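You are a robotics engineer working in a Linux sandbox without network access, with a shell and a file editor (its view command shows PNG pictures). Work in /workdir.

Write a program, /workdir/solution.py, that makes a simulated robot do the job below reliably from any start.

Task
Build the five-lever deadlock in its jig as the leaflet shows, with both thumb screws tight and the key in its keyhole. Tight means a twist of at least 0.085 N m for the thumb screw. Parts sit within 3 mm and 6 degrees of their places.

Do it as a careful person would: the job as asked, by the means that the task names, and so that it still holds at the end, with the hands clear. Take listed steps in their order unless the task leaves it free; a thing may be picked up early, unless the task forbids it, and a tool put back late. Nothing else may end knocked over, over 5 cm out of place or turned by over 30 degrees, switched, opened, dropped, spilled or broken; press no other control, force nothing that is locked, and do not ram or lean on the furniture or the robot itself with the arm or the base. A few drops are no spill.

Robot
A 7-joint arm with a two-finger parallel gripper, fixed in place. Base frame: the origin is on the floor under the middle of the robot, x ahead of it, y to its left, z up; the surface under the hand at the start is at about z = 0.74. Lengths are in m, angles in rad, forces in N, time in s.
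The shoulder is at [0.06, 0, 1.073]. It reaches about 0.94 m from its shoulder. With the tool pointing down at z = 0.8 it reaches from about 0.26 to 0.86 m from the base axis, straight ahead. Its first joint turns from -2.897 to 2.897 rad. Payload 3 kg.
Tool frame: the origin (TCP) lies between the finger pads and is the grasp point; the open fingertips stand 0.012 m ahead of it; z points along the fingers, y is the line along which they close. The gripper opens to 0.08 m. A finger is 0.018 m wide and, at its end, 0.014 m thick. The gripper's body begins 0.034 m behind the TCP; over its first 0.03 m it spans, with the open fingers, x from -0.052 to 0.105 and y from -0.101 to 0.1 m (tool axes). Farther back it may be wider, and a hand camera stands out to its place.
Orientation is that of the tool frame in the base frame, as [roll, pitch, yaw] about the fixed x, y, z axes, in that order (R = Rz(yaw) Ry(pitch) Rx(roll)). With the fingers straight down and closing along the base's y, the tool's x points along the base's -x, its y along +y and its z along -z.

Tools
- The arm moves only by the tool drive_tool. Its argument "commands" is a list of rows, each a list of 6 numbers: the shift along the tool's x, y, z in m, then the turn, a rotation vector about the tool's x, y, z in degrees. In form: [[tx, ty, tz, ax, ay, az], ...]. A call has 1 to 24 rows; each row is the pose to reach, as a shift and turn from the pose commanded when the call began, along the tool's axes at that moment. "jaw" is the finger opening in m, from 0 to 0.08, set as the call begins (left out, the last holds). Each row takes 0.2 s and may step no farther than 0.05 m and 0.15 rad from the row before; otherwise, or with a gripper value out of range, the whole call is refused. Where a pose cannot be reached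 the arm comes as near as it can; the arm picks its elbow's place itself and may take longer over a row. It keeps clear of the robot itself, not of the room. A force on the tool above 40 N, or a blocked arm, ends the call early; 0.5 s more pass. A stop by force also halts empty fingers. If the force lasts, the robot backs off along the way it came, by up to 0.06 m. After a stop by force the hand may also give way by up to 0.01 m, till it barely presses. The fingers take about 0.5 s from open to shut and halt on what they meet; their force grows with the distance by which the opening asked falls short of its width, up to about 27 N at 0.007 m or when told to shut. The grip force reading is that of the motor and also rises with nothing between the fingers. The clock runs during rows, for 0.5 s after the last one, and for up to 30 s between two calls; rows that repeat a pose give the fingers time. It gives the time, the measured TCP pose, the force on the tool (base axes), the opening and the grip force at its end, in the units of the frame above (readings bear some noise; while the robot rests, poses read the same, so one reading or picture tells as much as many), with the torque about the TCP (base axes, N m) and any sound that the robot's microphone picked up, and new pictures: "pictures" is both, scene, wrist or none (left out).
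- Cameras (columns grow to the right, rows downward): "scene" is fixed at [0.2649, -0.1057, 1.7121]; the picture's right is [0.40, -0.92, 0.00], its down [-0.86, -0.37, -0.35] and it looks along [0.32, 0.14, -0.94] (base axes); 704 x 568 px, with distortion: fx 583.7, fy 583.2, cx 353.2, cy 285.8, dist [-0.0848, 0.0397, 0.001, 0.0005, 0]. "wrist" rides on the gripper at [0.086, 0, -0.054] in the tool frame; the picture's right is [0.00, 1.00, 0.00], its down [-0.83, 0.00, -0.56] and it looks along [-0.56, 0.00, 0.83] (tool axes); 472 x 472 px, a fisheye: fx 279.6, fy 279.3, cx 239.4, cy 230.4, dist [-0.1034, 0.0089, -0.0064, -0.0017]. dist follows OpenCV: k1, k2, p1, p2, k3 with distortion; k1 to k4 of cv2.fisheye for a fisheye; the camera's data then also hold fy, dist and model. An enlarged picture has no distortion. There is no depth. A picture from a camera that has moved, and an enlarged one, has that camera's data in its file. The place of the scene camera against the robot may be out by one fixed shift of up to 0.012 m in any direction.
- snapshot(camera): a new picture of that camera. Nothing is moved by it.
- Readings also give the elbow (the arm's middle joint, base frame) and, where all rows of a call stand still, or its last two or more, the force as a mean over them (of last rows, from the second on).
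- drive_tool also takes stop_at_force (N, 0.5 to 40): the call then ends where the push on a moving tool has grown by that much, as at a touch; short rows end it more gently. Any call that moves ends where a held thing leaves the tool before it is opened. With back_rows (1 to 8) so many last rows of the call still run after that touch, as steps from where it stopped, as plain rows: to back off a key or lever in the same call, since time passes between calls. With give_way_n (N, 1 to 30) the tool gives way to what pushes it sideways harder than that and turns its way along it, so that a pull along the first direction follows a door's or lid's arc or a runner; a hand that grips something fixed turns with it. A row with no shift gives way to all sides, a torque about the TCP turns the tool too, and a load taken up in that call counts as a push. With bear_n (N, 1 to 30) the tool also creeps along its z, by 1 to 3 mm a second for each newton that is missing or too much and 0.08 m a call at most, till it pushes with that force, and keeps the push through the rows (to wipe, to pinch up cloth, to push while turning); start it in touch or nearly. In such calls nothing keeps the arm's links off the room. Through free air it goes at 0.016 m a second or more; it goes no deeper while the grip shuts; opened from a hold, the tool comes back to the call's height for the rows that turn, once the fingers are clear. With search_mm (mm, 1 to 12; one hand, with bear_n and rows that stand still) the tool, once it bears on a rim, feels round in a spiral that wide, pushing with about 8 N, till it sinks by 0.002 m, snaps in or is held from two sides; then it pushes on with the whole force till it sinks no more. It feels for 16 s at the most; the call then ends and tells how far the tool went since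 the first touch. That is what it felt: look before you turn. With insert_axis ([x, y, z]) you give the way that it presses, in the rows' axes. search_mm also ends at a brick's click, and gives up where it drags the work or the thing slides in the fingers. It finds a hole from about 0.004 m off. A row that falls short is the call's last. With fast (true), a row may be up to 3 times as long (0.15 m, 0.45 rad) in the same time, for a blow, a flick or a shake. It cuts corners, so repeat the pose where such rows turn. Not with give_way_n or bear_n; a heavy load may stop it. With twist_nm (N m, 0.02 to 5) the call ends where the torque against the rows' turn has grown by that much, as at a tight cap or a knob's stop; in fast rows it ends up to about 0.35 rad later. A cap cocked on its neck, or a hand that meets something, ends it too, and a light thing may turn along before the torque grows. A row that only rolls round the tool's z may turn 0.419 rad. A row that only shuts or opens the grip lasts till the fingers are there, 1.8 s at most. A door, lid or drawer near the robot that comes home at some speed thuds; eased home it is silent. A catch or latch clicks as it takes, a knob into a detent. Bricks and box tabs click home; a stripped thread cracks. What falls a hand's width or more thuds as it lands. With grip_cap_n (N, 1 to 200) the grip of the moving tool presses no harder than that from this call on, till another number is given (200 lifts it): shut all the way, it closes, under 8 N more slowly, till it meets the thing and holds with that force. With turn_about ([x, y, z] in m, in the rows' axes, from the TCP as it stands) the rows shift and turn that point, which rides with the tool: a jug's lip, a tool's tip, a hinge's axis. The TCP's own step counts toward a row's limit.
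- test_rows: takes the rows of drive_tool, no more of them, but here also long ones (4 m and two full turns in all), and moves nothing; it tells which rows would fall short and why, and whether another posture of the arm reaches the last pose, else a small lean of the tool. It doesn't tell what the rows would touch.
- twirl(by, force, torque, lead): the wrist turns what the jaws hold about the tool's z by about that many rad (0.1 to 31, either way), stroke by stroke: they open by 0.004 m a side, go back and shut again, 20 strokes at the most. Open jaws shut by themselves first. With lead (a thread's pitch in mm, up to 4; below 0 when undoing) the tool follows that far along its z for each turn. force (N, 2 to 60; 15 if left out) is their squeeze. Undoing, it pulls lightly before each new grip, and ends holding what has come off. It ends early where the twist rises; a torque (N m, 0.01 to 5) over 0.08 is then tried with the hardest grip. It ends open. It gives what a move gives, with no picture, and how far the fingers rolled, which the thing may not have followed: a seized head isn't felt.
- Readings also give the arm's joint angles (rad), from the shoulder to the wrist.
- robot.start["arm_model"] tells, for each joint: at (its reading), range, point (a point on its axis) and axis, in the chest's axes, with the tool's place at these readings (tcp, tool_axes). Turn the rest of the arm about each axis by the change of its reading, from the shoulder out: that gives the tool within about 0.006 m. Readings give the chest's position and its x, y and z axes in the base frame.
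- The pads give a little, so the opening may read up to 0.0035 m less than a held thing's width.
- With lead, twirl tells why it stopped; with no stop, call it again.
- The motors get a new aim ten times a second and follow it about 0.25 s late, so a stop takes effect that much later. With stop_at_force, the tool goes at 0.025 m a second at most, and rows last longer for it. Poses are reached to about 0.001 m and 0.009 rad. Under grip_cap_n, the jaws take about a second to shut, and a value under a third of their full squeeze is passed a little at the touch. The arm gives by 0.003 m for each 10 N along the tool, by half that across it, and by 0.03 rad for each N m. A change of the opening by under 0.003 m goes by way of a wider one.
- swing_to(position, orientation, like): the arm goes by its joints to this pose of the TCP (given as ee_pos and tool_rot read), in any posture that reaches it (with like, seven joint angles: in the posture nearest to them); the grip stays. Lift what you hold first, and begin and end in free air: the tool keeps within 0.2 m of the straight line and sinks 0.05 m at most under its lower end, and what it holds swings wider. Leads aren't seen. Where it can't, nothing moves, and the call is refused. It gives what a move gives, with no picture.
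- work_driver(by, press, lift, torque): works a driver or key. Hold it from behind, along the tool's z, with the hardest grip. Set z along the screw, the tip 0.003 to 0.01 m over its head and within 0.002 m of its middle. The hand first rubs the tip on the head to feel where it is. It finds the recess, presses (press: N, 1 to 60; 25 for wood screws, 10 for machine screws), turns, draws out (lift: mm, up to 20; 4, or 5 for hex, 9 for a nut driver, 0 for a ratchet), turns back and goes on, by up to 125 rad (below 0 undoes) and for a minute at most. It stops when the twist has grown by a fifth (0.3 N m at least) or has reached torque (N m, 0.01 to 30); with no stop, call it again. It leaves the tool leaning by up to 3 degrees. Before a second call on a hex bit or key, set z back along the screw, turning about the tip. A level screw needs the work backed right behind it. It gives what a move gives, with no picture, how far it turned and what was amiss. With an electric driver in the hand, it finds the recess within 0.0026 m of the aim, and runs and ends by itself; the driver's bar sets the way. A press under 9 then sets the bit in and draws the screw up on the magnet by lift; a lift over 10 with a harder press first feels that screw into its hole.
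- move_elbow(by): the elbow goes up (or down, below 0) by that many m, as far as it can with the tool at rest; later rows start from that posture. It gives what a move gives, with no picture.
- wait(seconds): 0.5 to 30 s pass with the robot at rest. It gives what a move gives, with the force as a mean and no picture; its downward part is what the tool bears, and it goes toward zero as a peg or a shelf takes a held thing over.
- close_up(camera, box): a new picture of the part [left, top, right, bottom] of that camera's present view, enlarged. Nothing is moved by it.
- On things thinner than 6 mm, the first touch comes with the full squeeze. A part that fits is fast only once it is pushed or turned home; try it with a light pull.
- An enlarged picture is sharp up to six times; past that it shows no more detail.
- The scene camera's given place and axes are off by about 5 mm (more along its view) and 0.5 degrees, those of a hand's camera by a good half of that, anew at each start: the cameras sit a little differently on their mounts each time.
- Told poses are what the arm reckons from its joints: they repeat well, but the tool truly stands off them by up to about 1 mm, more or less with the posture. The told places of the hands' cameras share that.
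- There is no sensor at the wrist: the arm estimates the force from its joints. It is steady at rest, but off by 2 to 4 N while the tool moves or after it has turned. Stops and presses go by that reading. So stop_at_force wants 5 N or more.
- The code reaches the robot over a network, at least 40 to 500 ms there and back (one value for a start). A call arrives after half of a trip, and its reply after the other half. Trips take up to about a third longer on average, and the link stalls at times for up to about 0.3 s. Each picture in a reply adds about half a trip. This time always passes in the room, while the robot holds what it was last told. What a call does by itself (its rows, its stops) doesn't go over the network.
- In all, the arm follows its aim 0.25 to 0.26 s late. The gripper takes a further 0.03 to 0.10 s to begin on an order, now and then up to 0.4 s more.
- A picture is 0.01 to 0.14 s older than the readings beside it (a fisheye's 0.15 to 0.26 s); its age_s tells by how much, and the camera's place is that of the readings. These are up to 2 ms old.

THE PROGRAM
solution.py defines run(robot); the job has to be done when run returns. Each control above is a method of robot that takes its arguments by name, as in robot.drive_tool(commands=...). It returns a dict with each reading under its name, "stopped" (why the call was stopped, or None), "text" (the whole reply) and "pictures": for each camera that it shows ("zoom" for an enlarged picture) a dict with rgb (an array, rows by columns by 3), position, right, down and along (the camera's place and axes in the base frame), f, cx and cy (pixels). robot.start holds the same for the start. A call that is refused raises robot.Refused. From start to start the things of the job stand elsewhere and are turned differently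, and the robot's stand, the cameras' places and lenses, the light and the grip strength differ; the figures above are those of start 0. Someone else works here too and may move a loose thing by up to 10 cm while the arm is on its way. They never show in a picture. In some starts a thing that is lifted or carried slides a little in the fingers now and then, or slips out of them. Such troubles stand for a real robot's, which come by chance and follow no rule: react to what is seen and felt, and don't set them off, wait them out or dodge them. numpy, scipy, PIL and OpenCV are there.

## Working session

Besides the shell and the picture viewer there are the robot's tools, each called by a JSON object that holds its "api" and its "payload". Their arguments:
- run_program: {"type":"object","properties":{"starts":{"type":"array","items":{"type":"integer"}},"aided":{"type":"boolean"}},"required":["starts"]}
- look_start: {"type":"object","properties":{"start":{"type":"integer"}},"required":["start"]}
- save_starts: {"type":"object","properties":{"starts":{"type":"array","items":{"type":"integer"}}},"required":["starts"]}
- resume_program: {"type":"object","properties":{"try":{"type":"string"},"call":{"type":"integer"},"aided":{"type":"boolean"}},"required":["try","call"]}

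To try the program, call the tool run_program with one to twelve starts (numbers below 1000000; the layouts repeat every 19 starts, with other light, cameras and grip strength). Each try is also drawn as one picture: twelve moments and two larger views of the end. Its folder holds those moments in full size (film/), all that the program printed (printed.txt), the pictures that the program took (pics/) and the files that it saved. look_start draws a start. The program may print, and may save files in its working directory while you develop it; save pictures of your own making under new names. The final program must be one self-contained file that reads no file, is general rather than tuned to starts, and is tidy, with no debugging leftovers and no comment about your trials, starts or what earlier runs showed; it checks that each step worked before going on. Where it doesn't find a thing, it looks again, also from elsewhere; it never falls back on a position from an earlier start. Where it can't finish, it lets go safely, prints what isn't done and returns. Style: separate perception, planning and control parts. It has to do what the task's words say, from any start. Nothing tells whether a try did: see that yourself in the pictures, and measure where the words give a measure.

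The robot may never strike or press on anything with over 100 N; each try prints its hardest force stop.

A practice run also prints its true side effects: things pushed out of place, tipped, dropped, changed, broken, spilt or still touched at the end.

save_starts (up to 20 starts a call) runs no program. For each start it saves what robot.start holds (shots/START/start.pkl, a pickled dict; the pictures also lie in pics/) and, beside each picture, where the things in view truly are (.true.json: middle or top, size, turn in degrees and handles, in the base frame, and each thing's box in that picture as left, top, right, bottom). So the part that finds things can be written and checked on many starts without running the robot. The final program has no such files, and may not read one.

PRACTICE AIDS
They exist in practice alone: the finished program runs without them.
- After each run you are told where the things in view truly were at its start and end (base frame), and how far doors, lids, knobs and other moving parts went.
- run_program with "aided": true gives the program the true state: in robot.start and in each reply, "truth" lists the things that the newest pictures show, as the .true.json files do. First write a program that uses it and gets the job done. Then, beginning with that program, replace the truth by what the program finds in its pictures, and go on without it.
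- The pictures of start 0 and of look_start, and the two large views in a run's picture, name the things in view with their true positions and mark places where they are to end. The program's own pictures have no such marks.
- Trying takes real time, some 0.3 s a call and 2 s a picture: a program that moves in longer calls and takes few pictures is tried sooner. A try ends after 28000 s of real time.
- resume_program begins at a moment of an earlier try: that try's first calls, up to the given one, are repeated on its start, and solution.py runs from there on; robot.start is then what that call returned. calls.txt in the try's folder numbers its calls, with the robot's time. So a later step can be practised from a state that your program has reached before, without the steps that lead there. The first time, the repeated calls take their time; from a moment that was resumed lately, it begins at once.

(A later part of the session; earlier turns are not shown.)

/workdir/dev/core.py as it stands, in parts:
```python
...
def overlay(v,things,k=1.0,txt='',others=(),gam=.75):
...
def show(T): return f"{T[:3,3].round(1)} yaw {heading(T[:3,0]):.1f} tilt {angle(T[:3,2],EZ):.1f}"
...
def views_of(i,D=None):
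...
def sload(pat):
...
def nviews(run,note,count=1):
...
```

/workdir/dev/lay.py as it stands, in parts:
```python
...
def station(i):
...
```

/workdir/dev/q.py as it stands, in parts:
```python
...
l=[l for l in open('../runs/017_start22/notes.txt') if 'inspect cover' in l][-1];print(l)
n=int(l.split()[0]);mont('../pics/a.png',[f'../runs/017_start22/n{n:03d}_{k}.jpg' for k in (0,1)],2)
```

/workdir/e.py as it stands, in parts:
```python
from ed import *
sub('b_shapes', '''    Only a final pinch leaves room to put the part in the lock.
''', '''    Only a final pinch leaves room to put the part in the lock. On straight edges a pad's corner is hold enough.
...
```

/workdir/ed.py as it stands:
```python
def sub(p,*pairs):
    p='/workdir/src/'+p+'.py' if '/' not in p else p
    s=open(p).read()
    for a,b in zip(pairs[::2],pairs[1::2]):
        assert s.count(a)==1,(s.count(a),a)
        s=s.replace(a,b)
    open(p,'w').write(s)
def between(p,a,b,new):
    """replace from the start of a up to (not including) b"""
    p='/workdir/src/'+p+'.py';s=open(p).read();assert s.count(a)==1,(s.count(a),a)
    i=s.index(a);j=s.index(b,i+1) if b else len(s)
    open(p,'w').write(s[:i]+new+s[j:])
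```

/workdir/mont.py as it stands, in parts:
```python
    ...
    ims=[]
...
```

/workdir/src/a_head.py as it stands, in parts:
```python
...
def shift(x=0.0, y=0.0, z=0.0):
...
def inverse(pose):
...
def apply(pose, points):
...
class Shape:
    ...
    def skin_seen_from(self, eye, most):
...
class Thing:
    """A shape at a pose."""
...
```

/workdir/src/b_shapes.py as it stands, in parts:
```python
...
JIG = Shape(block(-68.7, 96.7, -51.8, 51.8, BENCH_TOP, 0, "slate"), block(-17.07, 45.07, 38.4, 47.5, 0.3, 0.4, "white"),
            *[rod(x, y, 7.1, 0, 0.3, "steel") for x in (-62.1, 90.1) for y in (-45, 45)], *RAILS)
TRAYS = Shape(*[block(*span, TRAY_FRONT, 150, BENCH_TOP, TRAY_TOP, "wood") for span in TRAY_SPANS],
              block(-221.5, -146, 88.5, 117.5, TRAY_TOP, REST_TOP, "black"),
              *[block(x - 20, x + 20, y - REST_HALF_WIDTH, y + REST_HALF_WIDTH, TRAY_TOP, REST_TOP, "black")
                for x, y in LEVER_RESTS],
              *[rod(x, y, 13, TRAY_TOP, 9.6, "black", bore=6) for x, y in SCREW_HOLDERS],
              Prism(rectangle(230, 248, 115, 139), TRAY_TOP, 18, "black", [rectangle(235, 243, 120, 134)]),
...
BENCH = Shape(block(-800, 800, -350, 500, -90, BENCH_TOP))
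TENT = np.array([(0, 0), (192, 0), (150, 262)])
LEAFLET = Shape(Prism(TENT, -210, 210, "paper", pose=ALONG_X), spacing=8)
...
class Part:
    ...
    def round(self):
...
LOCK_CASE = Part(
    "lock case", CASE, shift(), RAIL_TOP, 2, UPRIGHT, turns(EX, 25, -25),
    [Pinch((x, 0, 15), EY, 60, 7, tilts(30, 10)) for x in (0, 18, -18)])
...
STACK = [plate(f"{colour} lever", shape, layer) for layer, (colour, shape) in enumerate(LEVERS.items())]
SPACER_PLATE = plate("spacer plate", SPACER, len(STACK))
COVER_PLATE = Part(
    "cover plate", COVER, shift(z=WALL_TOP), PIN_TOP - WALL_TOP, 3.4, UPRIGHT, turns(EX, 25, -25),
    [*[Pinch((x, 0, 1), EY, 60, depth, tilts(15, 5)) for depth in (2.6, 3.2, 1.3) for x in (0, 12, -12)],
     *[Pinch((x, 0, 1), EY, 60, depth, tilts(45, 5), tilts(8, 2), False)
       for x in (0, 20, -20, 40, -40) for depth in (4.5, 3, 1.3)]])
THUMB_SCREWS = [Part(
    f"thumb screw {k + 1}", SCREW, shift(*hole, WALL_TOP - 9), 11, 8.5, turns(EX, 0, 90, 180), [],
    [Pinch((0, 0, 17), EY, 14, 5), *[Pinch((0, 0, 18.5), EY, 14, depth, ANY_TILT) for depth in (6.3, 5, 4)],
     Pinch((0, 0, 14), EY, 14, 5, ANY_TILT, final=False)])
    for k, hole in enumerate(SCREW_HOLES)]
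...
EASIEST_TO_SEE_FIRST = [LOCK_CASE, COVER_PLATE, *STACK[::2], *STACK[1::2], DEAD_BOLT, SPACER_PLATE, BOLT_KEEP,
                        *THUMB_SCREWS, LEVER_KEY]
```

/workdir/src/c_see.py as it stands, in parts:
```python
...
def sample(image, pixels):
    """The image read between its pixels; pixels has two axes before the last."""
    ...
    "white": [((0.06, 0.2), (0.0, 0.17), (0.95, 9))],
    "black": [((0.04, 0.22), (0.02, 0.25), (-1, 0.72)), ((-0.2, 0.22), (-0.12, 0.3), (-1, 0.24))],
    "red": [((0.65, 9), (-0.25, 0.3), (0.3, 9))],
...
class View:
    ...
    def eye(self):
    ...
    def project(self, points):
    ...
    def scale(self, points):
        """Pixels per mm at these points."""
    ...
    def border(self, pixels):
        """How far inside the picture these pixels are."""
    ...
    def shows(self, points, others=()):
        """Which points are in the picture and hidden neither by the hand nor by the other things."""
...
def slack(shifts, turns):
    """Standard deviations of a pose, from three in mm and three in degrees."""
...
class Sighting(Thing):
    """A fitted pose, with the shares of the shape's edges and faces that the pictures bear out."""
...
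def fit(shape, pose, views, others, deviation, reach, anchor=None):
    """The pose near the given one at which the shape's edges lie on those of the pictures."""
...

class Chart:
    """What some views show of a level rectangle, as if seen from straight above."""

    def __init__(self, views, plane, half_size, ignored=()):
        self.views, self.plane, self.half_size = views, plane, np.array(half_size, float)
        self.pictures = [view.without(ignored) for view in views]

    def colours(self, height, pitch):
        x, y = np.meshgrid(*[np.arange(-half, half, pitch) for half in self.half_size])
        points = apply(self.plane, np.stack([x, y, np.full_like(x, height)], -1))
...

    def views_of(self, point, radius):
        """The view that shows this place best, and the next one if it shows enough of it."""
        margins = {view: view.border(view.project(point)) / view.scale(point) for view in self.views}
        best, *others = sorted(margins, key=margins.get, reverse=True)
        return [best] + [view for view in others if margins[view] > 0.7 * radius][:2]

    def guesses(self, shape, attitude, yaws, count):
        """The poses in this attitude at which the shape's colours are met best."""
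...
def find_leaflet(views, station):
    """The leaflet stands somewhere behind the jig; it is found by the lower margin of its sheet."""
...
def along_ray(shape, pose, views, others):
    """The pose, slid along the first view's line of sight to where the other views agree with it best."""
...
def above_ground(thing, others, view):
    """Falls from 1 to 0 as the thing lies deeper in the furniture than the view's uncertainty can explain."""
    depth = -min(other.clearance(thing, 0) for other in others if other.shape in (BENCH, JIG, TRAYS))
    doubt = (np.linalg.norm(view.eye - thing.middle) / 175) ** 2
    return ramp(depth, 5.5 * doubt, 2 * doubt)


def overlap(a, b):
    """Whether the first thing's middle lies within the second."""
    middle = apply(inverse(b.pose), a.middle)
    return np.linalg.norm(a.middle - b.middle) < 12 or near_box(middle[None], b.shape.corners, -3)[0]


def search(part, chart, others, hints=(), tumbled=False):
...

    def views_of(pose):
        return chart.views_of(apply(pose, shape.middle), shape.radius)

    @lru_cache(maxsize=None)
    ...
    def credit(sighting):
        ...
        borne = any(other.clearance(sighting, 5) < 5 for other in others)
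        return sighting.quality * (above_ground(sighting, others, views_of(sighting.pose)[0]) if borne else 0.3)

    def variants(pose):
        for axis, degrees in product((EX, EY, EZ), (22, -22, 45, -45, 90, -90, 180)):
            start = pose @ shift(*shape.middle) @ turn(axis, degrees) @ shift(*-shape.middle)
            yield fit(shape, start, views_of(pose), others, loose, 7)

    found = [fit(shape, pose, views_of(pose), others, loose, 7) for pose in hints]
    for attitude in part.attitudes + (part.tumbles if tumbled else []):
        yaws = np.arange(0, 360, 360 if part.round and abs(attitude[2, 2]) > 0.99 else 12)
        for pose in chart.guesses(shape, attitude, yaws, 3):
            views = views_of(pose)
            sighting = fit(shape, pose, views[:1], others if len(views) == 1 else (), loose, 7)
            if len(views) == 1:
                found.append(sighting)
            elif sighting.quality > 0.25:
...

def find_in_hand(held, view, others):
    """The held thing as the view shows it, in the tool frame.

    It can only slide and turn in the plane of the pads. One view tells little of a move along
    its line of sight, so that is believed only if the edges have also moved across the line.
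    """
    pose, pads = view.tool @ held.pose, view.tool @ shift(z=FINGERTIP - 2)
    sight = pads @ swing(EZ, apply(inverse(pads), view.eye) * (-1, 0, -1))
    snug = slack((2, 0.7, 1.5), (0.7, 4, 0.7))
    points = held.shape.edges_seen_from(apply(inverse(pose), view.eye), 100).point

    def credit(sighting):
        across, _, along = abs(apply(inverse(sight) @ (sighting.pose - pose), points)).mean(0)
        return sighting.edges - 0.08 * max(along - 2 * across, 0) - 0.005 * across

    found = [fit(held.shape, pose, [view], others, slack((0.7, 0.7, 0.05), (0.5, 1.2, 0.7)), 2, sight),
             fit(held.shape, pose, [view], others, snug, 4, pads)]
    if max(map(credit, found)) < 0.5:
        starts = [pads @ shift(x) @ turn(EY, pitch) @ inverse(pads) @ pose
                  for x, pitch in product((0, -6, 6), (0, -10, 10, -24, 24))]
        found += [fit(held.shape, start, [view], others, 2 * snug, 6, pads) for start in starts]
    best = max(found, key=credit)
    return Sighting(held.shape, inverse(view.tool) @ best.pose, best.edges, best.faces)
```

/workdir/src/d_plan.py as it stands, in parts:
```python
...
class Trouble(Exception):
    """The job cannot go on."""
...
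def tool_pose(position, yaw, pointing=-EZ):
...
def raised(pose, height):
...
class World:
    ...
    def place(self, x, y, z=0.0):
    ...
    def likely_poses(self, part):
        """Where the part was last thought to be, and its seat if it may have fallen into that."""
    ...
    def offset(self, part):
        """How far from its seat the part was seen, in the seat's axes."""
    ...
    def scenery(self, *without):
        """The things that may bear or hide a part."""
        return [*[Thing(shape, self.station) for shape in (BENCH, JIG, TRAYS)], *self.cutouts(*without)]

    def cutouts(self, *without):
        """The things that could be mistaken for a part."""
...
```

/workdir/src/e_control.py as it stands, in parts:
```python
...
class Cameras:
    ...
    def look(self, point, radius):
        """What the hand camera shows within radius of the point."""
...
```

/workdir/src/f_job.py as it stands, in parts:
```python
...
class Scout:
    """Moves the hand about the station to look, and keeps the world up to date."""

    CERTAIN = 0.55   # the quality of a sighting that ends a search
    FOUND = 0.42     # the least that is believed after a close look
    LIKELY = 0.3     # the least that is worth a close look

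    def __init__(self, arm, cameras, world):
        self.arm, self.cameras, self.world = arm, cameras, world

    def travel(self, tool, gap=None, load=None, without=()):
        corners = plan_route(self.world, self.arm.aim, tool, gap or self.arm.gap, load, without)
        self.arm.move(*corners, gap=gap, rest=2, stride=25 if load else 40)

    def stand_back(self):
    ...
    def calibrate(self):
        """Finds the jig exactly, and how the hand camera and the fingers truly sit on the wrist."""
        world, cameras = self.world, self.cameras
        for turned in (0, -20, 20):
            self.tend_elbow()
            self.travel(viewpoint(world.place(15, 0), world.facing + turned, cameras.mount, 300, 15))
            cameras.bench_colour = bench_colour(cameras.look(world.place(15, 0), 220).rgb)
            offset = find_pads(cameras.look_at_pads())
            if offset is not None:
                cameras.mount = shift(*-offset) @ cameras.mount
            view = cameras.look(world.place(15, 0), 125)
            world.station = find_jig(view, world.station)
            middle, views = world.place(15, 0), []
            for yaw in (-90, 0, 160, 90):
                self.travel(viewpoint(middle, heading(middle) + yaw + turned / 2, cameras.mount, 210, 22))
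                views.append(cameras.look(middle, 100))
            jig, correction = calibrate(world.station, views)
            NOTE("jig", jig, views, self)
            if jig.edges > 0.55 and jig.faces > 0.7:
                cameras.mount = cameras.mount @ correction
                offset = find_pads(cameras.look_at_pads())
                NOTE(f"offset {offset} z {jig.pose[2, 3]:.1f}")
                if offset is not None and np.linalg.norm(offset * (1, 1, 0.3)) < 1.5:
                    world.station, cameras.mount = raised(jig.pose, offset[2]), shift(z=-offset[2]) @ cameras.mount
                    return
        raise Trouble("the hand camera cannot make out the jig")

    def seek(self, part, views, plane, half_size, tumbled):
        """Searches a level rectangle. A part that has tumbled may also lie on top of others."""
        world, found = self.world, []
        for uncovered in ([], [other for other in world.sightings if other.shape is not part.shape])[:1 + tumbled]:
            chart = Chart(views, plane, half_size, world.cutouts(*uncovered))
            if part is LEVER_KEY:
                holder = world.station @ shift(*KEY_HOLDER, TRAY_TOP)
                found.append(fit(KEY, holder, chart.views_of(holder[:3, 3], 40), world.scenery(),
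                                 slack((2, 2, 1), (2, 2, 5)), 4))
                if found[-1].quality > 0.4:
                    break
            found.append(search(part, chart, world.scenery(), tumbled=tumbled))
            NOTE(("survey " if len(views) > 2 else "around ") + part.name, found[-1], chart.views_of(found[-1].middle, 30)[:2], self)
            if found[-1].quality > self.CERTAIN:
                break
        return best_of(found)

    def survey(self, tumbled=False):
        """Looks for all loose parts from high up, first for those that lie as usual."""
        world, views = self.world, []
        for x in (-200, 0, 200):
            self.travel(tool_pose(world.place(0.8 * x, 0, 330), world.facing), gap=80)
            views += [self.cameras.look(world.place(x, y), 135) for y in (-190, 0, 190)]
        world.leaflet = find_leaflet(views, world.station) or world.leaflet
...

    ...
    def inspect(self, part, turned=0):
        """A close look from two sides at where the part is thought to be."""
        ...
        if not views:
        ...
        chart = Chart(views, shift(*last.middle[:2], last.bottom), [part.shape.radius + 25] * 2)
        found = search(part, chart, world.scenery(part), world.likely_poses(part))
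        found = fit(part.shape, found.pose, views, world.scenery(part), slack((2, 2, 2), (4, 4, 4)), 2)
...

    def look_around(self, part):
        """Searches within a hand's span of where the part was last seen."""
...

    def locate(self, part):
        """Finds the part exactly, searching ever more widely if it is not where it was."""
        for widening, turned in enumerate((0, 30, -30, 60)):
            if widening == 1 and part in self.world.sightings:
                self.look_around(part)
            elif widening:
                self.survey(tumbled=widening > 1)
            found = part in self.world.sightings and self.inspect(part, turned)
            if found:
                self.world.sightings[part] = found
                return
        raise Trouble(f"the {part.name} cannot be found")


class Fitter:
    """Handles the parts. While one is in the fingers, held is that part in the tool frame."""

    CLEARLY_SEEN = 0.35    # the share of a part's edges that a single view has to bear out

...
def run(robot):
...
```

```bash
cd /workdir/dev; cat > t.py <<'X'
from core import *
def one(run):
    try:
        w,S=sload(run+'/s00*');n=[int(l.split()[0]) for l in open(f'/workdir/runs/{run}/notes.txt') if 'survey' in l][0];V=nviews(run,n,15)
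    except Exception as e: return None
    def br(t,m,vs):
        o=[]
        for v in vs:
            skin=t.shape.skin_seen_from(apply(inverse(t.pose),v.eye),3000);skin=skin[(skin.material==m)&v.shows(apply(t.pose,skin.point))]
            if len(skin): o+=list(sample(v.colour,v.project(apply(t.pose,skin.point))[:,None])[:,0].max(1))
        return np.median(o)
    t=w.sightings[STACK[1]];v=max(V[6:],key=lambda v:v.border(v.project(t.middle))/v.scale(t.middle))
    return int(run[9:]),br(t,'white',[v]),br(Thing(JIG,w.station),'slate',V[:4]),br(Thing(JIG,w.station),'white',V[:4]),br(Thing(TRAYS,w.station),'wood',V[6:])
from multiprocessing import Pool
R=np.array([o for o in Pool(2).imap(one,[f.split('/')[-2] for f in sorted(glob.glob('/workdir/runs/03[346]_*/log.pk?'))]) if o])
print(R[np.argsort(R[:,1])]);L=np.log(R[:,1:]);print(L.std(0)*100,(L-L[:,:1]).std(0)*100)
X
python t.py; cd ../runs; grep -h "cover" 036_start99/notes.txt 036_start112/notes.txt 034_start83/notes.txt| grep -E "survey|around" | cut -c1-90; grep -h "case" 033_start72/notes.txt | grep -E "survey|around"| cut -c1-90
```

```text
[[ 58.     1.56   0.69   1.28   0.86]
 [ 82.     1.58   0.67   1.28   0.87]
 [ 67.     1.61   0.65   1.18   0.78]
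 [108.     1.61   0.68   1.23   0.87]
 [ 83.     1.67   0.67   1.23   0.84]
 [102.     1.69   0.7    1.26   0.88]
 [ 76.     1.7    0.77   1.44   0.91]
 [112.     1.74   0.78   1.37   0.88]
 [ 79.     1.76   0.76   1.34   0.88]
 [ 77.     1.78   0.79   1.41   0.99]
 [ 73.     1.8    0.78   1.35   0.92]
 [ 69.     1.8    0.7    1.27   0.85]
 [ 57.     1.8    0.78   1.5    0.92]
 [ 97.     1.81   0.73   1.37   0.92]
 [ 80.     1.82   0.82   1.52   0.98]
 [100.     1.85   0.77   1.47   0.95]
 [ 63.     1.85   0.72   1.37   0.99]
 [106.     1.88   0.79   1.46   0.91]
 [ 81.     1.89   0.78   1.47   0.94]
 [ 90.     1.9    0.81   1.36   0.96]
 [ 78.     1.92   0.76   1.36   1.  ]
 [ 72.     1.94   0.86   1.52   1.03]
 [103.     1.96   0.79   1.26   0.99]
 [ 99.     2.05   0.88   1.61   1.  ]
 [104.     2.13   0.97   1.74   1.13]]
[7.69 9.25 9.02 7.7 ] [0.   4.75 6.24 4.28]
4 c32 survey cover plate e0.00 f0.00 [183. -655.1 -749.5] y45.1 t0.0
147 c473 survey cover plate e0.64 f0.95 [-183.6 102.7 8.3] y-179.9 t0.1
4 c32 survey cover plate e0.00 f0.00 [32.9 -706.1 -750.6] y45.1 t0.0
152 c504 survey cover plate e0.64 f0.93 [-184.6 101.6 8.2] y-179.9 t0.4
4 c32 survey cover plate e0.00 f0.00 [-17.2 -606.1 -750.5] y90.1 t0.0
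187 c643 survey cover plate e0.00 f0.00 [-17.2 -606.1 -750.5] y90.1 t0.0
190 c655 survey cover plate e0.00 f0.00 [-17.2 -606.1 -750.5] y90.1 t0.0
193 c655 survey cover plate e0.86 f0.96 [-185. 101.3 8.2] y0.1 t0.9
3 c32 survey lock case e0.42 f0.50 [61.1 -206.8 -10.1] y-157.3 t0.7
15 c44 survey lock case e0.30 f0.63 [58.4 -206.4 -13.3] y22.7 t2.3
27 c56 survey lock case e0.31 f0.58 [59.9 -204.9 -10.8] y-157.2 t4.4
39 c56 survey lock case e0.31 f0.58 [59.9 -204.9 -10.8] y-157.2 t4.4
40 c56 survey lock case e0.31 f0.58 [59.9 -204.9 -10.8] y-157.2 t4.4
41 c68 survey lock case e0.47 f0.66 [60.7 -206.7 -9.9] y-157.3 t0.5
53 c68 survey lock case e0.47 f0.66 [60.7 -206.7 -9.9] y-157.3 t0.5
54 c68 survey lock case e0.47 f0.66 [60.7 -206.7 -9.9] y-157.3 t0.5
```

```bash
cd /workdir/dev; cat > t.py <<'X'
from core import *
ims=[]
for run,p,n in (('034_start83',COVER_PLATE,4),('036_start99',COVER_PLATE,4),('036_start112',COVER_PLATE,4),('033_start72',LOCK_CASE,3)):
    w,S=sload(run+'/s00*');V=nviews(run,n,9);w.sightings={q:s for q,s in w.sightings.items() if q is LOCK_CASE and p is not q}
    chart=Chart(V,w.station@shift(z=-4),(350,300),w.cutouts());J=inverse(w.station);others=w.scenery();loose=slack((5,5,8),(7,7,8));sh=p.shape;print(run)
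    for k,pose in enumerate(chart.guesses(sh,np.eye(4),np.arange(0,360,12),4)):
        vs=chart.views_of(apply(pose,sh.middle),sh.radius);s=fit(sh,pose,vs[:1],others if len(vs)==1 else (),loose,7)
        print(show(J@pose),len(vs),'->',show(J@s.pose),round(s.edges,2),round(s.faces,2))
        if k==0: ims.append(cv2.resize(overlay(vs[0],[s],1.2),(560,560)))
        if len(vs)>1:
            a=along_ray(sh,s.pose,vs,());t=fit(sh,a,vs,others,loose,7);print('    ',show(J@a),show(J@t.pose),round(t.edges,2),round(t.faces,2),above_ground(t,others,vs[0]))
cv2.imwrite('../pics/a.png',np.vstack([np.hstack(ims[:2]),np.hstack(ims[2:])]))
X
python t.py
```

```text
034_start83
[-185.2  108.4   -4. ] yaw 0.0 tilt 0.0 2 -> [-184.3  101.     8.3] yaw 0.0 tilt 0.1 0.82 0.95
     [-185.3  109.2   -7.7] yaw 0.0 tilt 0.1 [-185.3  109.2   -7.7] yaw 0.0 tilt 0.1 0.0 0.0 1.0
[-185.2  108.4   -4. ] yaw 180.0 tilt 0.0 2 -> [-184.3  101.1    8.3] yaw 180.0 tilt 0.5 0.61 0.93
     [-185.3  109.3   -7.7] yaw 180.0 tilt 0.5 [-185.3  109.3   -7.7] yaw 180.0 tilt 0.5 0.0 0.0 1.0
[-161.3  108.4   -4. ] yaw 0.0 tilt 0.0 2 -> [-167.3  109.7   -8.6] yaw -0.9 tilt 5.6 0.35 0.77
     [-167.5  117.9  -24.6] yaw -0.9 tilt 5.6 [-167.5  117.9  -24.6] yaw -0.9 tilt 5.6 0.0 0.0 0.7841870946700334
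[-209.1  108.4   -4. ] yaw 180.0 tilt 0.0 2 -> [-205.8  109.6   -8.6] yaw -179.6 tilt 5.6 0.34 0.78
     [-207.6  117.8  -24.6] yaw -179.6 tilt 5.6 [-207.6  117.8  -24.6] yaw -179.6 tilt 5.6 0.0 0.0 0.8208543545740202
036_start99
[-185.2  108.4   -4. ] yaw 0.0 tilt 0.0 2 -> [-183.6  102.4    8.2] yaw -0.1 tilt 0.1 0.82 0.95
     [-184.7  110.5   -7.8] yaw -0.1 tilt 0.1 [-184.7  110.5   -7.8] yaw -0.1 tilt 0.1 0.0 0.0 1.0
[-182.8  108.4   -4. ] yaw 180.0 tilt 0.0 2 -> [-183.6  102.7    8.3] yaw -180.0 tilt 1.3 0.6 0.97
     [-184.6  110.9   -7.7] yaw -180.0 tilt 1.3 [-184.6  110.9   -7.7] yaw -180.0 tilt 1.3 0.0 0.0 1.0
[-206.7  108.4   -4. ] yaw 180.0 tilt 0.0 2 -> [-202.2  110.9   -8.3] yaw 178.4 tilt 5.7 0.37 0.81
     [-203.9  119.1  -24.3] yaw 178.4 tilt 5.7 [-203.9  119.1  -24.3] yaw 178.4 tilt 5.7 0.0 0.0 0.78615802122995
[-161.3  108.4   -4. ] yaw 0.0 tilt 0.0 2 -> [-164.4  110.5   -7.4] yaw 1.2 tilt 5.1 0.33 0.8
     [-164.6  118.6  -23.4] yaw 1.2 tilt 5.1 [-164.6  118.6  -23.4] yaw 1.2 tilt 5.1 0.0 0.0 0.8417371129902474
036_start112
[-185.2  108.4   -4. ] yaw -0.0 tilt 0.0 2 -> [-184.5  102.     8.2] yaw 0.1 tilt 0.4 0.83 0.96
     [-185.5  110.1   -7.8] yaw 0.1 tilt 0.4 [-185.5  110.1   -7.8] yaw 0.1 tilt 0.4 0.0 0.0 1.0
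[-185.2  108.4   -4. ] yaw 180.0 tilt 0.0 2 -> [-184.5  102.1    8.1] yaw -179.8 tilt 0.6 0.62 0.93
     [-185.5  110.2   -7.9] yaw -179.8 tilt 0.6 [-185.5  110.2   -7.9] yaw -179.8 tilt 0.6 0.0 0.0 1.0
[-209.1  108.4   -4. ] yaw 180.0 tilt 0.0 2 -> [-205.5  110.3   -8.5] yaw -179.8 tilt 6.5 0.35 0.78
     [-207.3  118.4  -24.5] yaw -179.8 tilt 6.5 [-207.3  118.4  -24.5] yaw -179.8 tilt 6.5 0.0 0.0 0.8079313059843927
[-161.3  108.4   -4. ] yaw -0.0 tilt 0.0 2 -> [-165.1  110.1   -8. ] yaw 1.1 tilt 6.1 0.34 0.79
     [-165.3  118.2  -24.1] yaw 1.1 tilt 6.1 [-165.3  118.2  -24.1] yaw 1.1 tilt 6.1 0.0 0.0 0.7816445458515648
033_start72
[  58.6 -209.5   -4. ] yaw -156.0 tilt 0.0 1 -> [  61.1 -206.8  -10.1] yaw -157.3 tilt 0.7 0.42 0.5
[  58.6 -209.5   -4. ] yaw 24.0 tilt 0.0 1 -> [  60.9 -206.4  -10.3] yaw 22.6 tilt 5.2 0.32 0.51
[  70.9 -233.9   -4. ] yaw -156.0 tilt 0.0 1 -> [  74.3 -235.3   -2.8] yaw -157.6 tilt 8.2 0.17 0.4
[  43.9 -224.1   -4. ] yaw 132.0 tilt 0.0 1 -> [  49.7 -224.4   -5.2] yaw 132.1 tilt 2.5 0.07 0.47
```

View /workdir/pics/a.png

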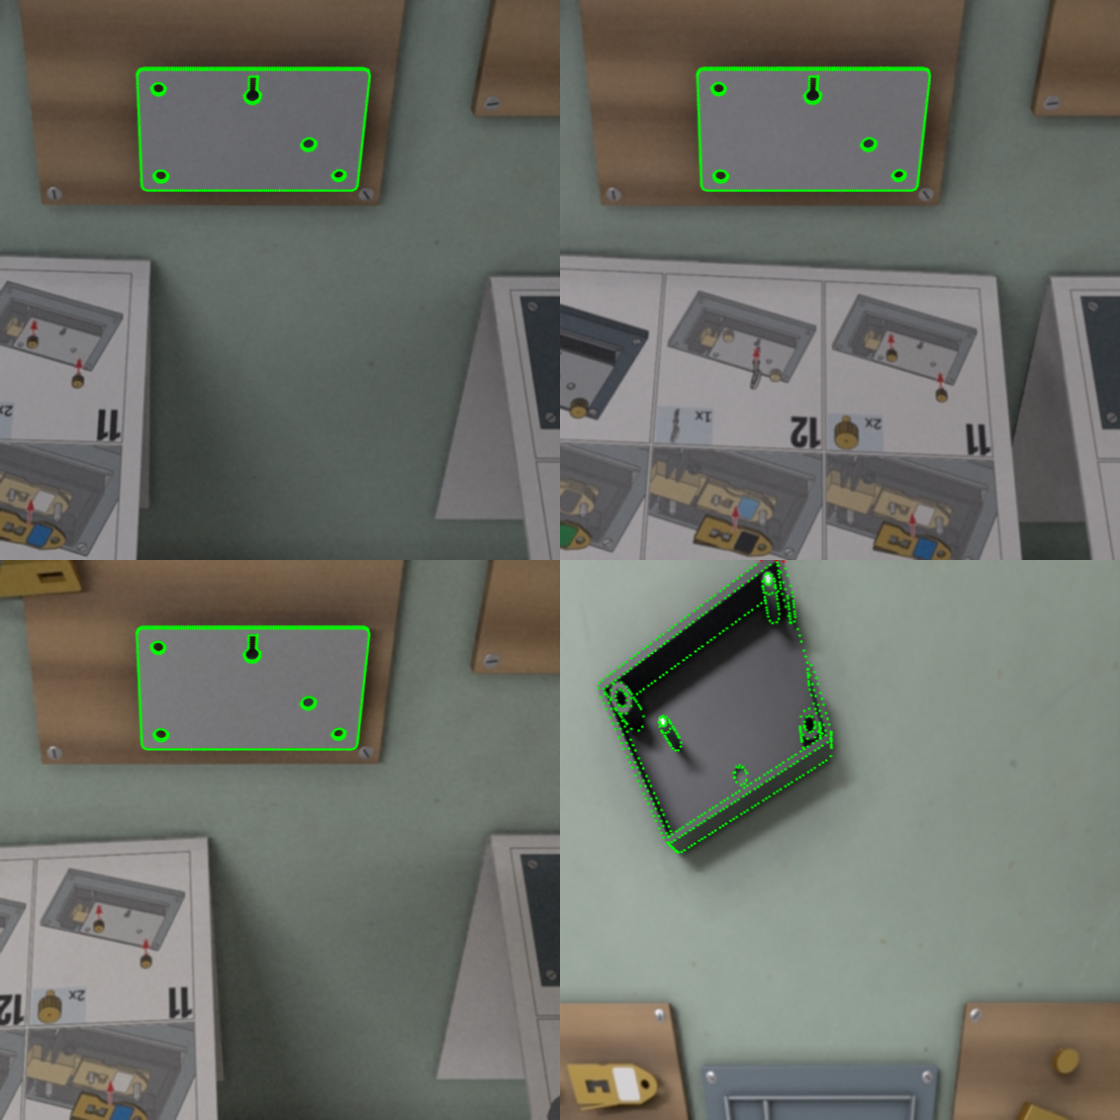

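```bash
cd /workdir; cp -r src src_036; PYTHONPATH=. python - <<'X'
from ed import *
sub('c_see',
'''"black": [((0.04, 0.22), (0.02, 0.25), (-1, 0.72)), ((-0.2, 0.22), (-0.12, 0.3), (-1, 0.24))],''',
'''"black": [((0.04, 0.22), (0.02, 0.25), (-1, 0.8)), ((-0.2, 0.22), (-0.12, 0.3), (-1, 0.3))],''',
'''class Chart:
''','''def shade(jig, views):
    """How much brighter than usual things look against this bench, judged by the jig's plate."""
    plate = apply(jig.pose, JIG.skin.point[(JIG.skin.material == "slate") & (JIG.skin.normal[:, 2] > 0.9)])
    return np.median([sample(view.colour, view.project(plate)[:, None]).max(-1) for view in views]) / 0.77


class Chart:
''',
'''    """Whether the first thing's middle lies within the second."""
    middle = apply(inverse(b.pose), a.middle)
''','''    """Whether the first thing's middle lies within or under the second."""
    middle = np.maximum(apply(inverse(b.pose), a.middle), (-np.inf, -np.inf, b.shape.middle[2]))
''')
between('c_see','    found = [fit(shape, pose, views_of(pose), others, loose, 7) for pose in hints]','def find_in_hand','''    def suggestions(attitude):
        yaws = np.arange(0, 360, 360 if part.round and abs(attitude[2, 2]) > 0.99 else 12)
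        for pose in chart.guesses(shape, attitude, yaws, 3):
            views = views_of(pose)
            sighting = fit(shape, pose, views[:1], others if len(views) == 1 else (), loose, 7)
            if len(views) == 1:
                yield sighting
            elif sighting.quality > 0.2:
                for start in (sighting.pose, along_ray(shape, sighting.pose, views, ())):
                    yield fit(shape, start, views, others, loose, 7)

    found = [Sighting(shape, np.eye(4)), *[fit(shape, pose, views_of(pose), others, loose, 7) for pose in hints]]
    for attitudes in (part.attitudes, part.tumbles)[:1 + tumbled]:
        found += [sighting for attitude in attitudes for sighting in suggestions(attitude)]
        if max(map(credit, found)) > 0.55:
            break
    best, last = max(found, key=credit), 0.15
    while tumbled and last + 0.03 < credit(best) < 0.55:
        best, last = max([best, *variants(best.pose)], key=credit), credit(best)
    return best


''')
sub('f_job',
'''                    world.station, cameras.mount = raised(jig.pose, offset[2]), shift(z=-offset[2]) @ cameras.mount
''','''                    world.station, cameras.mount = raised(jig.pose, offset[2]), shift(z=-offset[2]) @ cameras.mount
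                    cameras.bench_colour = cameras.bench_colour * shade(jig, views)
''',
'world.scenery(part), world.likely_poses(part))','world.scenery(part), world.likely_poses(part), tumbled=True)',
'''    def seek(self, part, views, plane, half_size, tumbled):
''','''    def seek(self, part, views, plane, half_size, tumbled, ignored=()):
''',
'chart = Chart(views, plane, half_size, world.cutouts(*uncovered))','chart = Chart(views, plane, half_size, [*world.cutouts(*uncovered), *ignored])',
'''    LIKELY = 0.3     # the least that is worth a close look
''','''    LIKELY = 0.3     # the least that is believed from afar
    POSSIBLE = 0.15  # the least that is worth a close look when nothing better is seen
''')
between('f_job','    def survey(self','    def views_of(self','''    def survey(self, aside=0, missed=None, false_leads=()):
        """Looks for all loose parts from high up; if one is missed, also for those that have tumbled."""
        world, views = self.world, []
        for x in (-200, 0, 200):
            self.travel(tool_pose(world.place(0.8 * x + aside / 2, -abs(aside), 330), world.facing), gap=80)
            views += [self.cameras.look(world.place(x, y - abs(aside) / 2), 135) for y in (-190, 0, 190)]
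        world.leaflet = find_leaflet(views, world.station) or world.leaflet
        world.sightings = {part: world.sightings[part] for part in world.built}
        rounds = [(False, self.CERTAIN), (True, self.LIKELY)] if missed else [(False, self.LIKELY)]
        for (tumbled, least), part in product(rounds, EASIEST_TO_SEE_FIRST):
            if part not in world.sightings:
                ignored = false_leads if part is missed else ()
                found = self.seek(part, views, world.station @ shift(z=-4), (350, 300), tumbled, ignored)
                if found.quality > (self.POSSIBLE if tumbled and part is missed else least):
                    world.sightings[part] = found

''')
between('f_job','    def locate(self','class Fitter','''    def locate(self, part):
        """Finds the part exactly, searching ever more widely and from new places if it is not where it was."""
        world, false_leads = self.world, []
        for widening, turned in enumerate((0, 30, -30, 60, -60, 15)):
            if widening == 1 and part in world.sightings:
                self.look_around(part)
            elif widening:
                self.survey(turned, part, false_leads[1:] if widening > 3 else ())
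            if part in world.sightings:
                found = self.inspect(part, turned)
                if found:
                    world.sightings[part] = found
                    return
                false_leads.append(world.sightings[part])
        raise Trouble(f"the {part.name} cannot be found")


''')
X
cd dev; cat > sv.py <<'X'
from core import *
NOTE=lambda *a:0
def one(run):
    w,S=sload(run+'/s00*');n=[int(l.split()[0]) for l in open(f'/workdir/runs/{run}/notes.txt') if 'survey' in l][0];V=nviews(run,n,15)
    k=shade(Thing(JIG,w.station),V[:4]);V=V[6:]
    for v in V: v.bench_colour=v.bench_colour*k
    old=w.sightings;w.sightings={};sc=Scout(None,None,w);out=f'{run[9:]:>3} {k:.2f} ';t=time.time()
    for p in EASIEST_TO_SEE_FIRST:
        f=sc.seek(p,V,w.station@shift(z=-4),(350,300),False)
        if f.quality>.3: w.sightings[p]=f
        d=min([np.linalg.norm((f.middle-s.middle)) for q,s in old.items() if q.shape is p.shape],default=99)
        out+=f"{f.quality*100:3.0f}{'*' if d>12 else ' '}"
    return out+f' {time.time()-t:.0f}s'
import core;core.NOTE=NOTE
if __name__=='__main__':
    from multiprocessing import Pool
    print([p.name[:5] for p in EASIEST_TO_SEE_FIRST])
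    for o in Pool(2).imap(one,[f.split('/')[-2] for f in sorted(glob.glob('/workdir/runs/'+sys.argv[1]+'/log.pk?'))]): print(o,flush=True)
X
timeout 575 python sv.py '03[36]_*'
```

```text
['lock ', 'cover', 'red l', 'blue ', 'green', 'white', 'black', 'dead ', 'space', 'bolt ', 'thumb', 'thumb', 'key']
 57 1.02  63  87  85  74  87  92  82  75  80  77  86  83  61  24s
 58 0.90  53  86  82  73  85  90  68  76  91  64  96  77  56  22s
 63 0.94  68  84  77  71  83  67  80  71  81  63  98  81  57  24s
 67 0.84  56  84  80  71  82  80  77  65  80* 65  83  78  56  23s
 69 0.91  62  80  75  66  76  78  71  70  76  66  84* 77  52  22s
 72 1.13  49* 84  82  71  84  86  79  71  80  71  91  81  58  21s
 73 1.02  69  83  83  71  83  84  79  70  80  67  85  84  55  20s
100 1.01  69  84  82  72  79  68  78  71  80  62  89  38  56  22s
102 0.91  56  84  83  71  88  85  78  69  83  75  97  95  48  21s
103 1.03  67  84  82  72  83  87  80  65  84  68  89* 56  57  21s
104 1.26  71  86  81  71  83  86  79  79  79  66* 89  80  55  20s
106 1.03  62  84  82  70  80  83  78  67  79  76  80* 76  55  21s
108 0.88  37  86  84  73  79  88  83  75  83  82  86  80  61  22s
112 1.01  65  85* 82  72  81  87  81  69  81* 62  86  73  58  22s
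 97 0.96  66  87  83  71  82  87  80  72  79  63  82  78  61  22s
 99 1.15  64  85* 78  71  82  88  81  66  80  76  83  79  59  22s
```

```bash
cd /workdir/dev; cat > t.py <<'X'
from sv import *
ims=[]
for run,p in (('036_start108',LOCK_CASE),('036_start100',THUMB_SCREWS[1]),('033_start72',LOCK_CASE),('033_start69',THUMB_SCREWS[0]),('036_start106',THUMB_SCREWS[0]),('033_start67',SPACER_PLATE)):
    w,S=sload(run+'/s00*');n=[int(l.split()[0]) for l in open(f'/workdir/runs/{run}/notes.txt') if 'survey' in l][0];V=nviews(run,n,15)
    k=shade(Thing(JIG,w.station),V[:4]);V=V[6:];J=inverse(w.station)
    for v in V: v.bench_colour=v.bench_colour*k
    old=w.sightings.pop(p,None);f=Scout(None,None,w).seek(p,V,w.station@shift(z=-4),(350,300),False)
    print(run,old and apply(J,old.middle),apply(J,f.middle),show(J@f.pose),f.edges,f.faces)
    v=max(V,key=lambda v:v.border(v.project(f.middle))/v.scale(f.middle));c=(v.project(f.middle)*1.6).astype(int)
    ims.append(np.pad(overlay(v,[f],1.6),((200,200),(200,200),(0,0)))[c[1]:c[1]+400,c[0]:c[0]+400])
cv2.imwrite('../pics/a.png',np.vstack([np.hstack(ims[:3]),np.hstack(ims[3:])]))
X
python t.py
```

```text
036_start108 [  8.74 131.11   2.7 ] [  8.71 131.06   2.86] [  9.  130.6 -10.1] yaw 124.9 tilt 2.3 0.36633526878038014 0.9438731396856549
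036_start100 [ 271.72 -188.85   -1.19] [ 271.79 -188.91   -1.4 ] [ 271.9 -188.9  -11.9] yaw -1.1 tilt 0.4 0.5190483018181307 0.5388546013484963
033_start72 None [  60.63 -205.6     1.  ] [  60.3 -204.5  -12. ] yaw -157.2 tilt 4.9 0.48762422623280194 0.8529236267798792
033_start69 [270.83 156.48  -8.46] [ 45.44 113.82 -12.15] [ 45.6 114.1 -22.6] yaw 0.4 tilt 1.8 0.8356777655148673 0.8858605605893229
036_start106 [-132.89   34.85    8.69] [-132.88   34.84    8.74] [-132.8   34.9   -1.8] yaw -2.3 tilt 0.7 0.7626246084486451 0.9994143699418004
033_start67 [155.77  81.76   7.81] [169.34  89.66 -10.24] [190.4  90.  -10.8] yaw 179.4 tilt 26.8 0.7999602723950857 0.9393290863372386
```

View /workdir/pics/a.png

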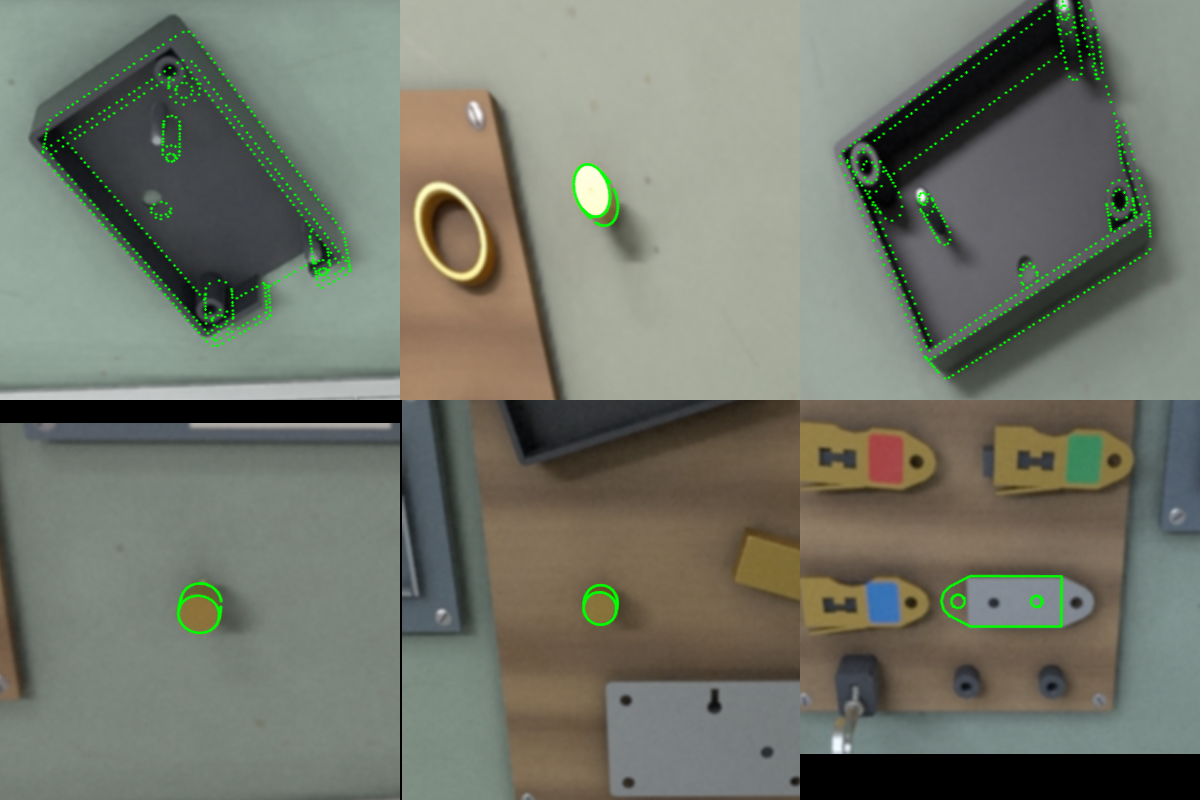

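```bash
cd /workdir; PYTHONPATH=. python - <<'X'
from ed import *
sub('b_shapes','TENT = np','FURNITURE = BENCH, JIG, TRAYS\nTENT = np')
sub('d_plan','for shape in (BENCH, JIG, TRAYS)]','for shape in FURNITURE]')
sub('c_see','if other.shape in (BENCH, JIG, TRAYS))','if other.shape in FURNITURE)',
'''
    def views_of(pose):
        return chart''','''    covers = [other for other in others if hints or other.shape not in FURNITURE]

    def views_of(pose):
        return chart''',
'views[:1], others if len(views) == 1','views[:1], covers if len(views) == 1',
'yield fit(shape, start, views, others, loose, 7)','yield fit(shape, start, views, covers, loose, 7)',
'yield fit(shape, start, views_of(pose), others, loose, 7)','yield fit(shape, start, views_of(pose), covers, loose, 7)')
X
cd dev; sed -i "s/{'\*' if d>12 else ' '}/{'*' if d>12 else 't' if f.tilt>20 else 'z' if f.bottom-w.station[2,3]<-16 else ' '}/" sv.py; timeout 575 python sv.py '03[346]_*'
```

```text
['lock ', 'cover', 'red l', 'blue ', 'green', 'white', 'black', 'dead ', 'space', 'bolt ', 'thumb', 'thumb', 'key']
 57 1.02  63  87  85  74  86t 91  82  73  81  77  86  83  61  21s
 58 0.90  53  86  81  73  85t 90  70t 76  91t 64  97z 77  56  20s
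 63 0.94  68  84  77t 71  83  67t 80  72  81  63  98z 81  57  21s
 67 0.84  56  84  80  71  80  79  77  65  79  65  83  78  56  20s
 69 0.91  63  80  75  66  76  77  72  70  76  64  83* 71  52  20s
 72 1.13  49* 84  81  72  83t 86  79  71  80  69  91  81  58  20s
 73 1.02  69  83  81  71  82t 85  79  70  80  66  97  85  55  21s
 76 1.01  51  85  78  68  80t 82  75  67  78  63  82  79  53  23s
 77 1.04  57  86  83  73* 84t 88  67t 78z 92  69  97z 80  58  22s
 78 0.99  62  84  81  71  82  82  76  69  79  57  81  77  56  23s
 79 1.00  65  84  80  71  80  83  79  67  77  70  76  74  52  22s
 80 1.07  64  86  79t 73* 84t 88  87  68  80  72  85  85  61  21s
 81 1.02  65  82  79  70  79t 66t 74  69  80  74  85z 77  54  22s
 82 0.87  57  85  77t 70  79  66t 77  68  79  53  95z 77  54  23s
 83 0.87  67  85* 82  73  88t 87  84  71  83  72  92z 82  55  21s
 90 1.06  73  85  80  70  83  84  78  64  80  73  96z 78  59  22s
100 1.01  69  84  82  72  79t 68t 79  71  80  62  89z 38  56  23s
102 0.91  56z 84  82  71  84t 85  78  69  83  75  97  95z 48  22s
103 1.03  67  84  80  72  81t 86  80  65  77  68z 89* 55t 57  21s
104 1.26  71  86  81  72  83t 86  79  79  79  69* 89  80  55  21s
106 1.03  62  83  79  71  78  83  79  67  80  76  77* 76  55  20s
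108 0.88  37  86  84  73  79t 87  85  75  83  82  86  80  61  21s
112 1.01  65  85* 81  72  80  89  81  69t 81  62  86  73  58  20s
 97 0.96  66  87  82  72  82  87  80  70  80  63  82  78  61  20s
 99 1.15  63  86* 78t 72  82  88  81  67  80  76  80  80  59  19s
```

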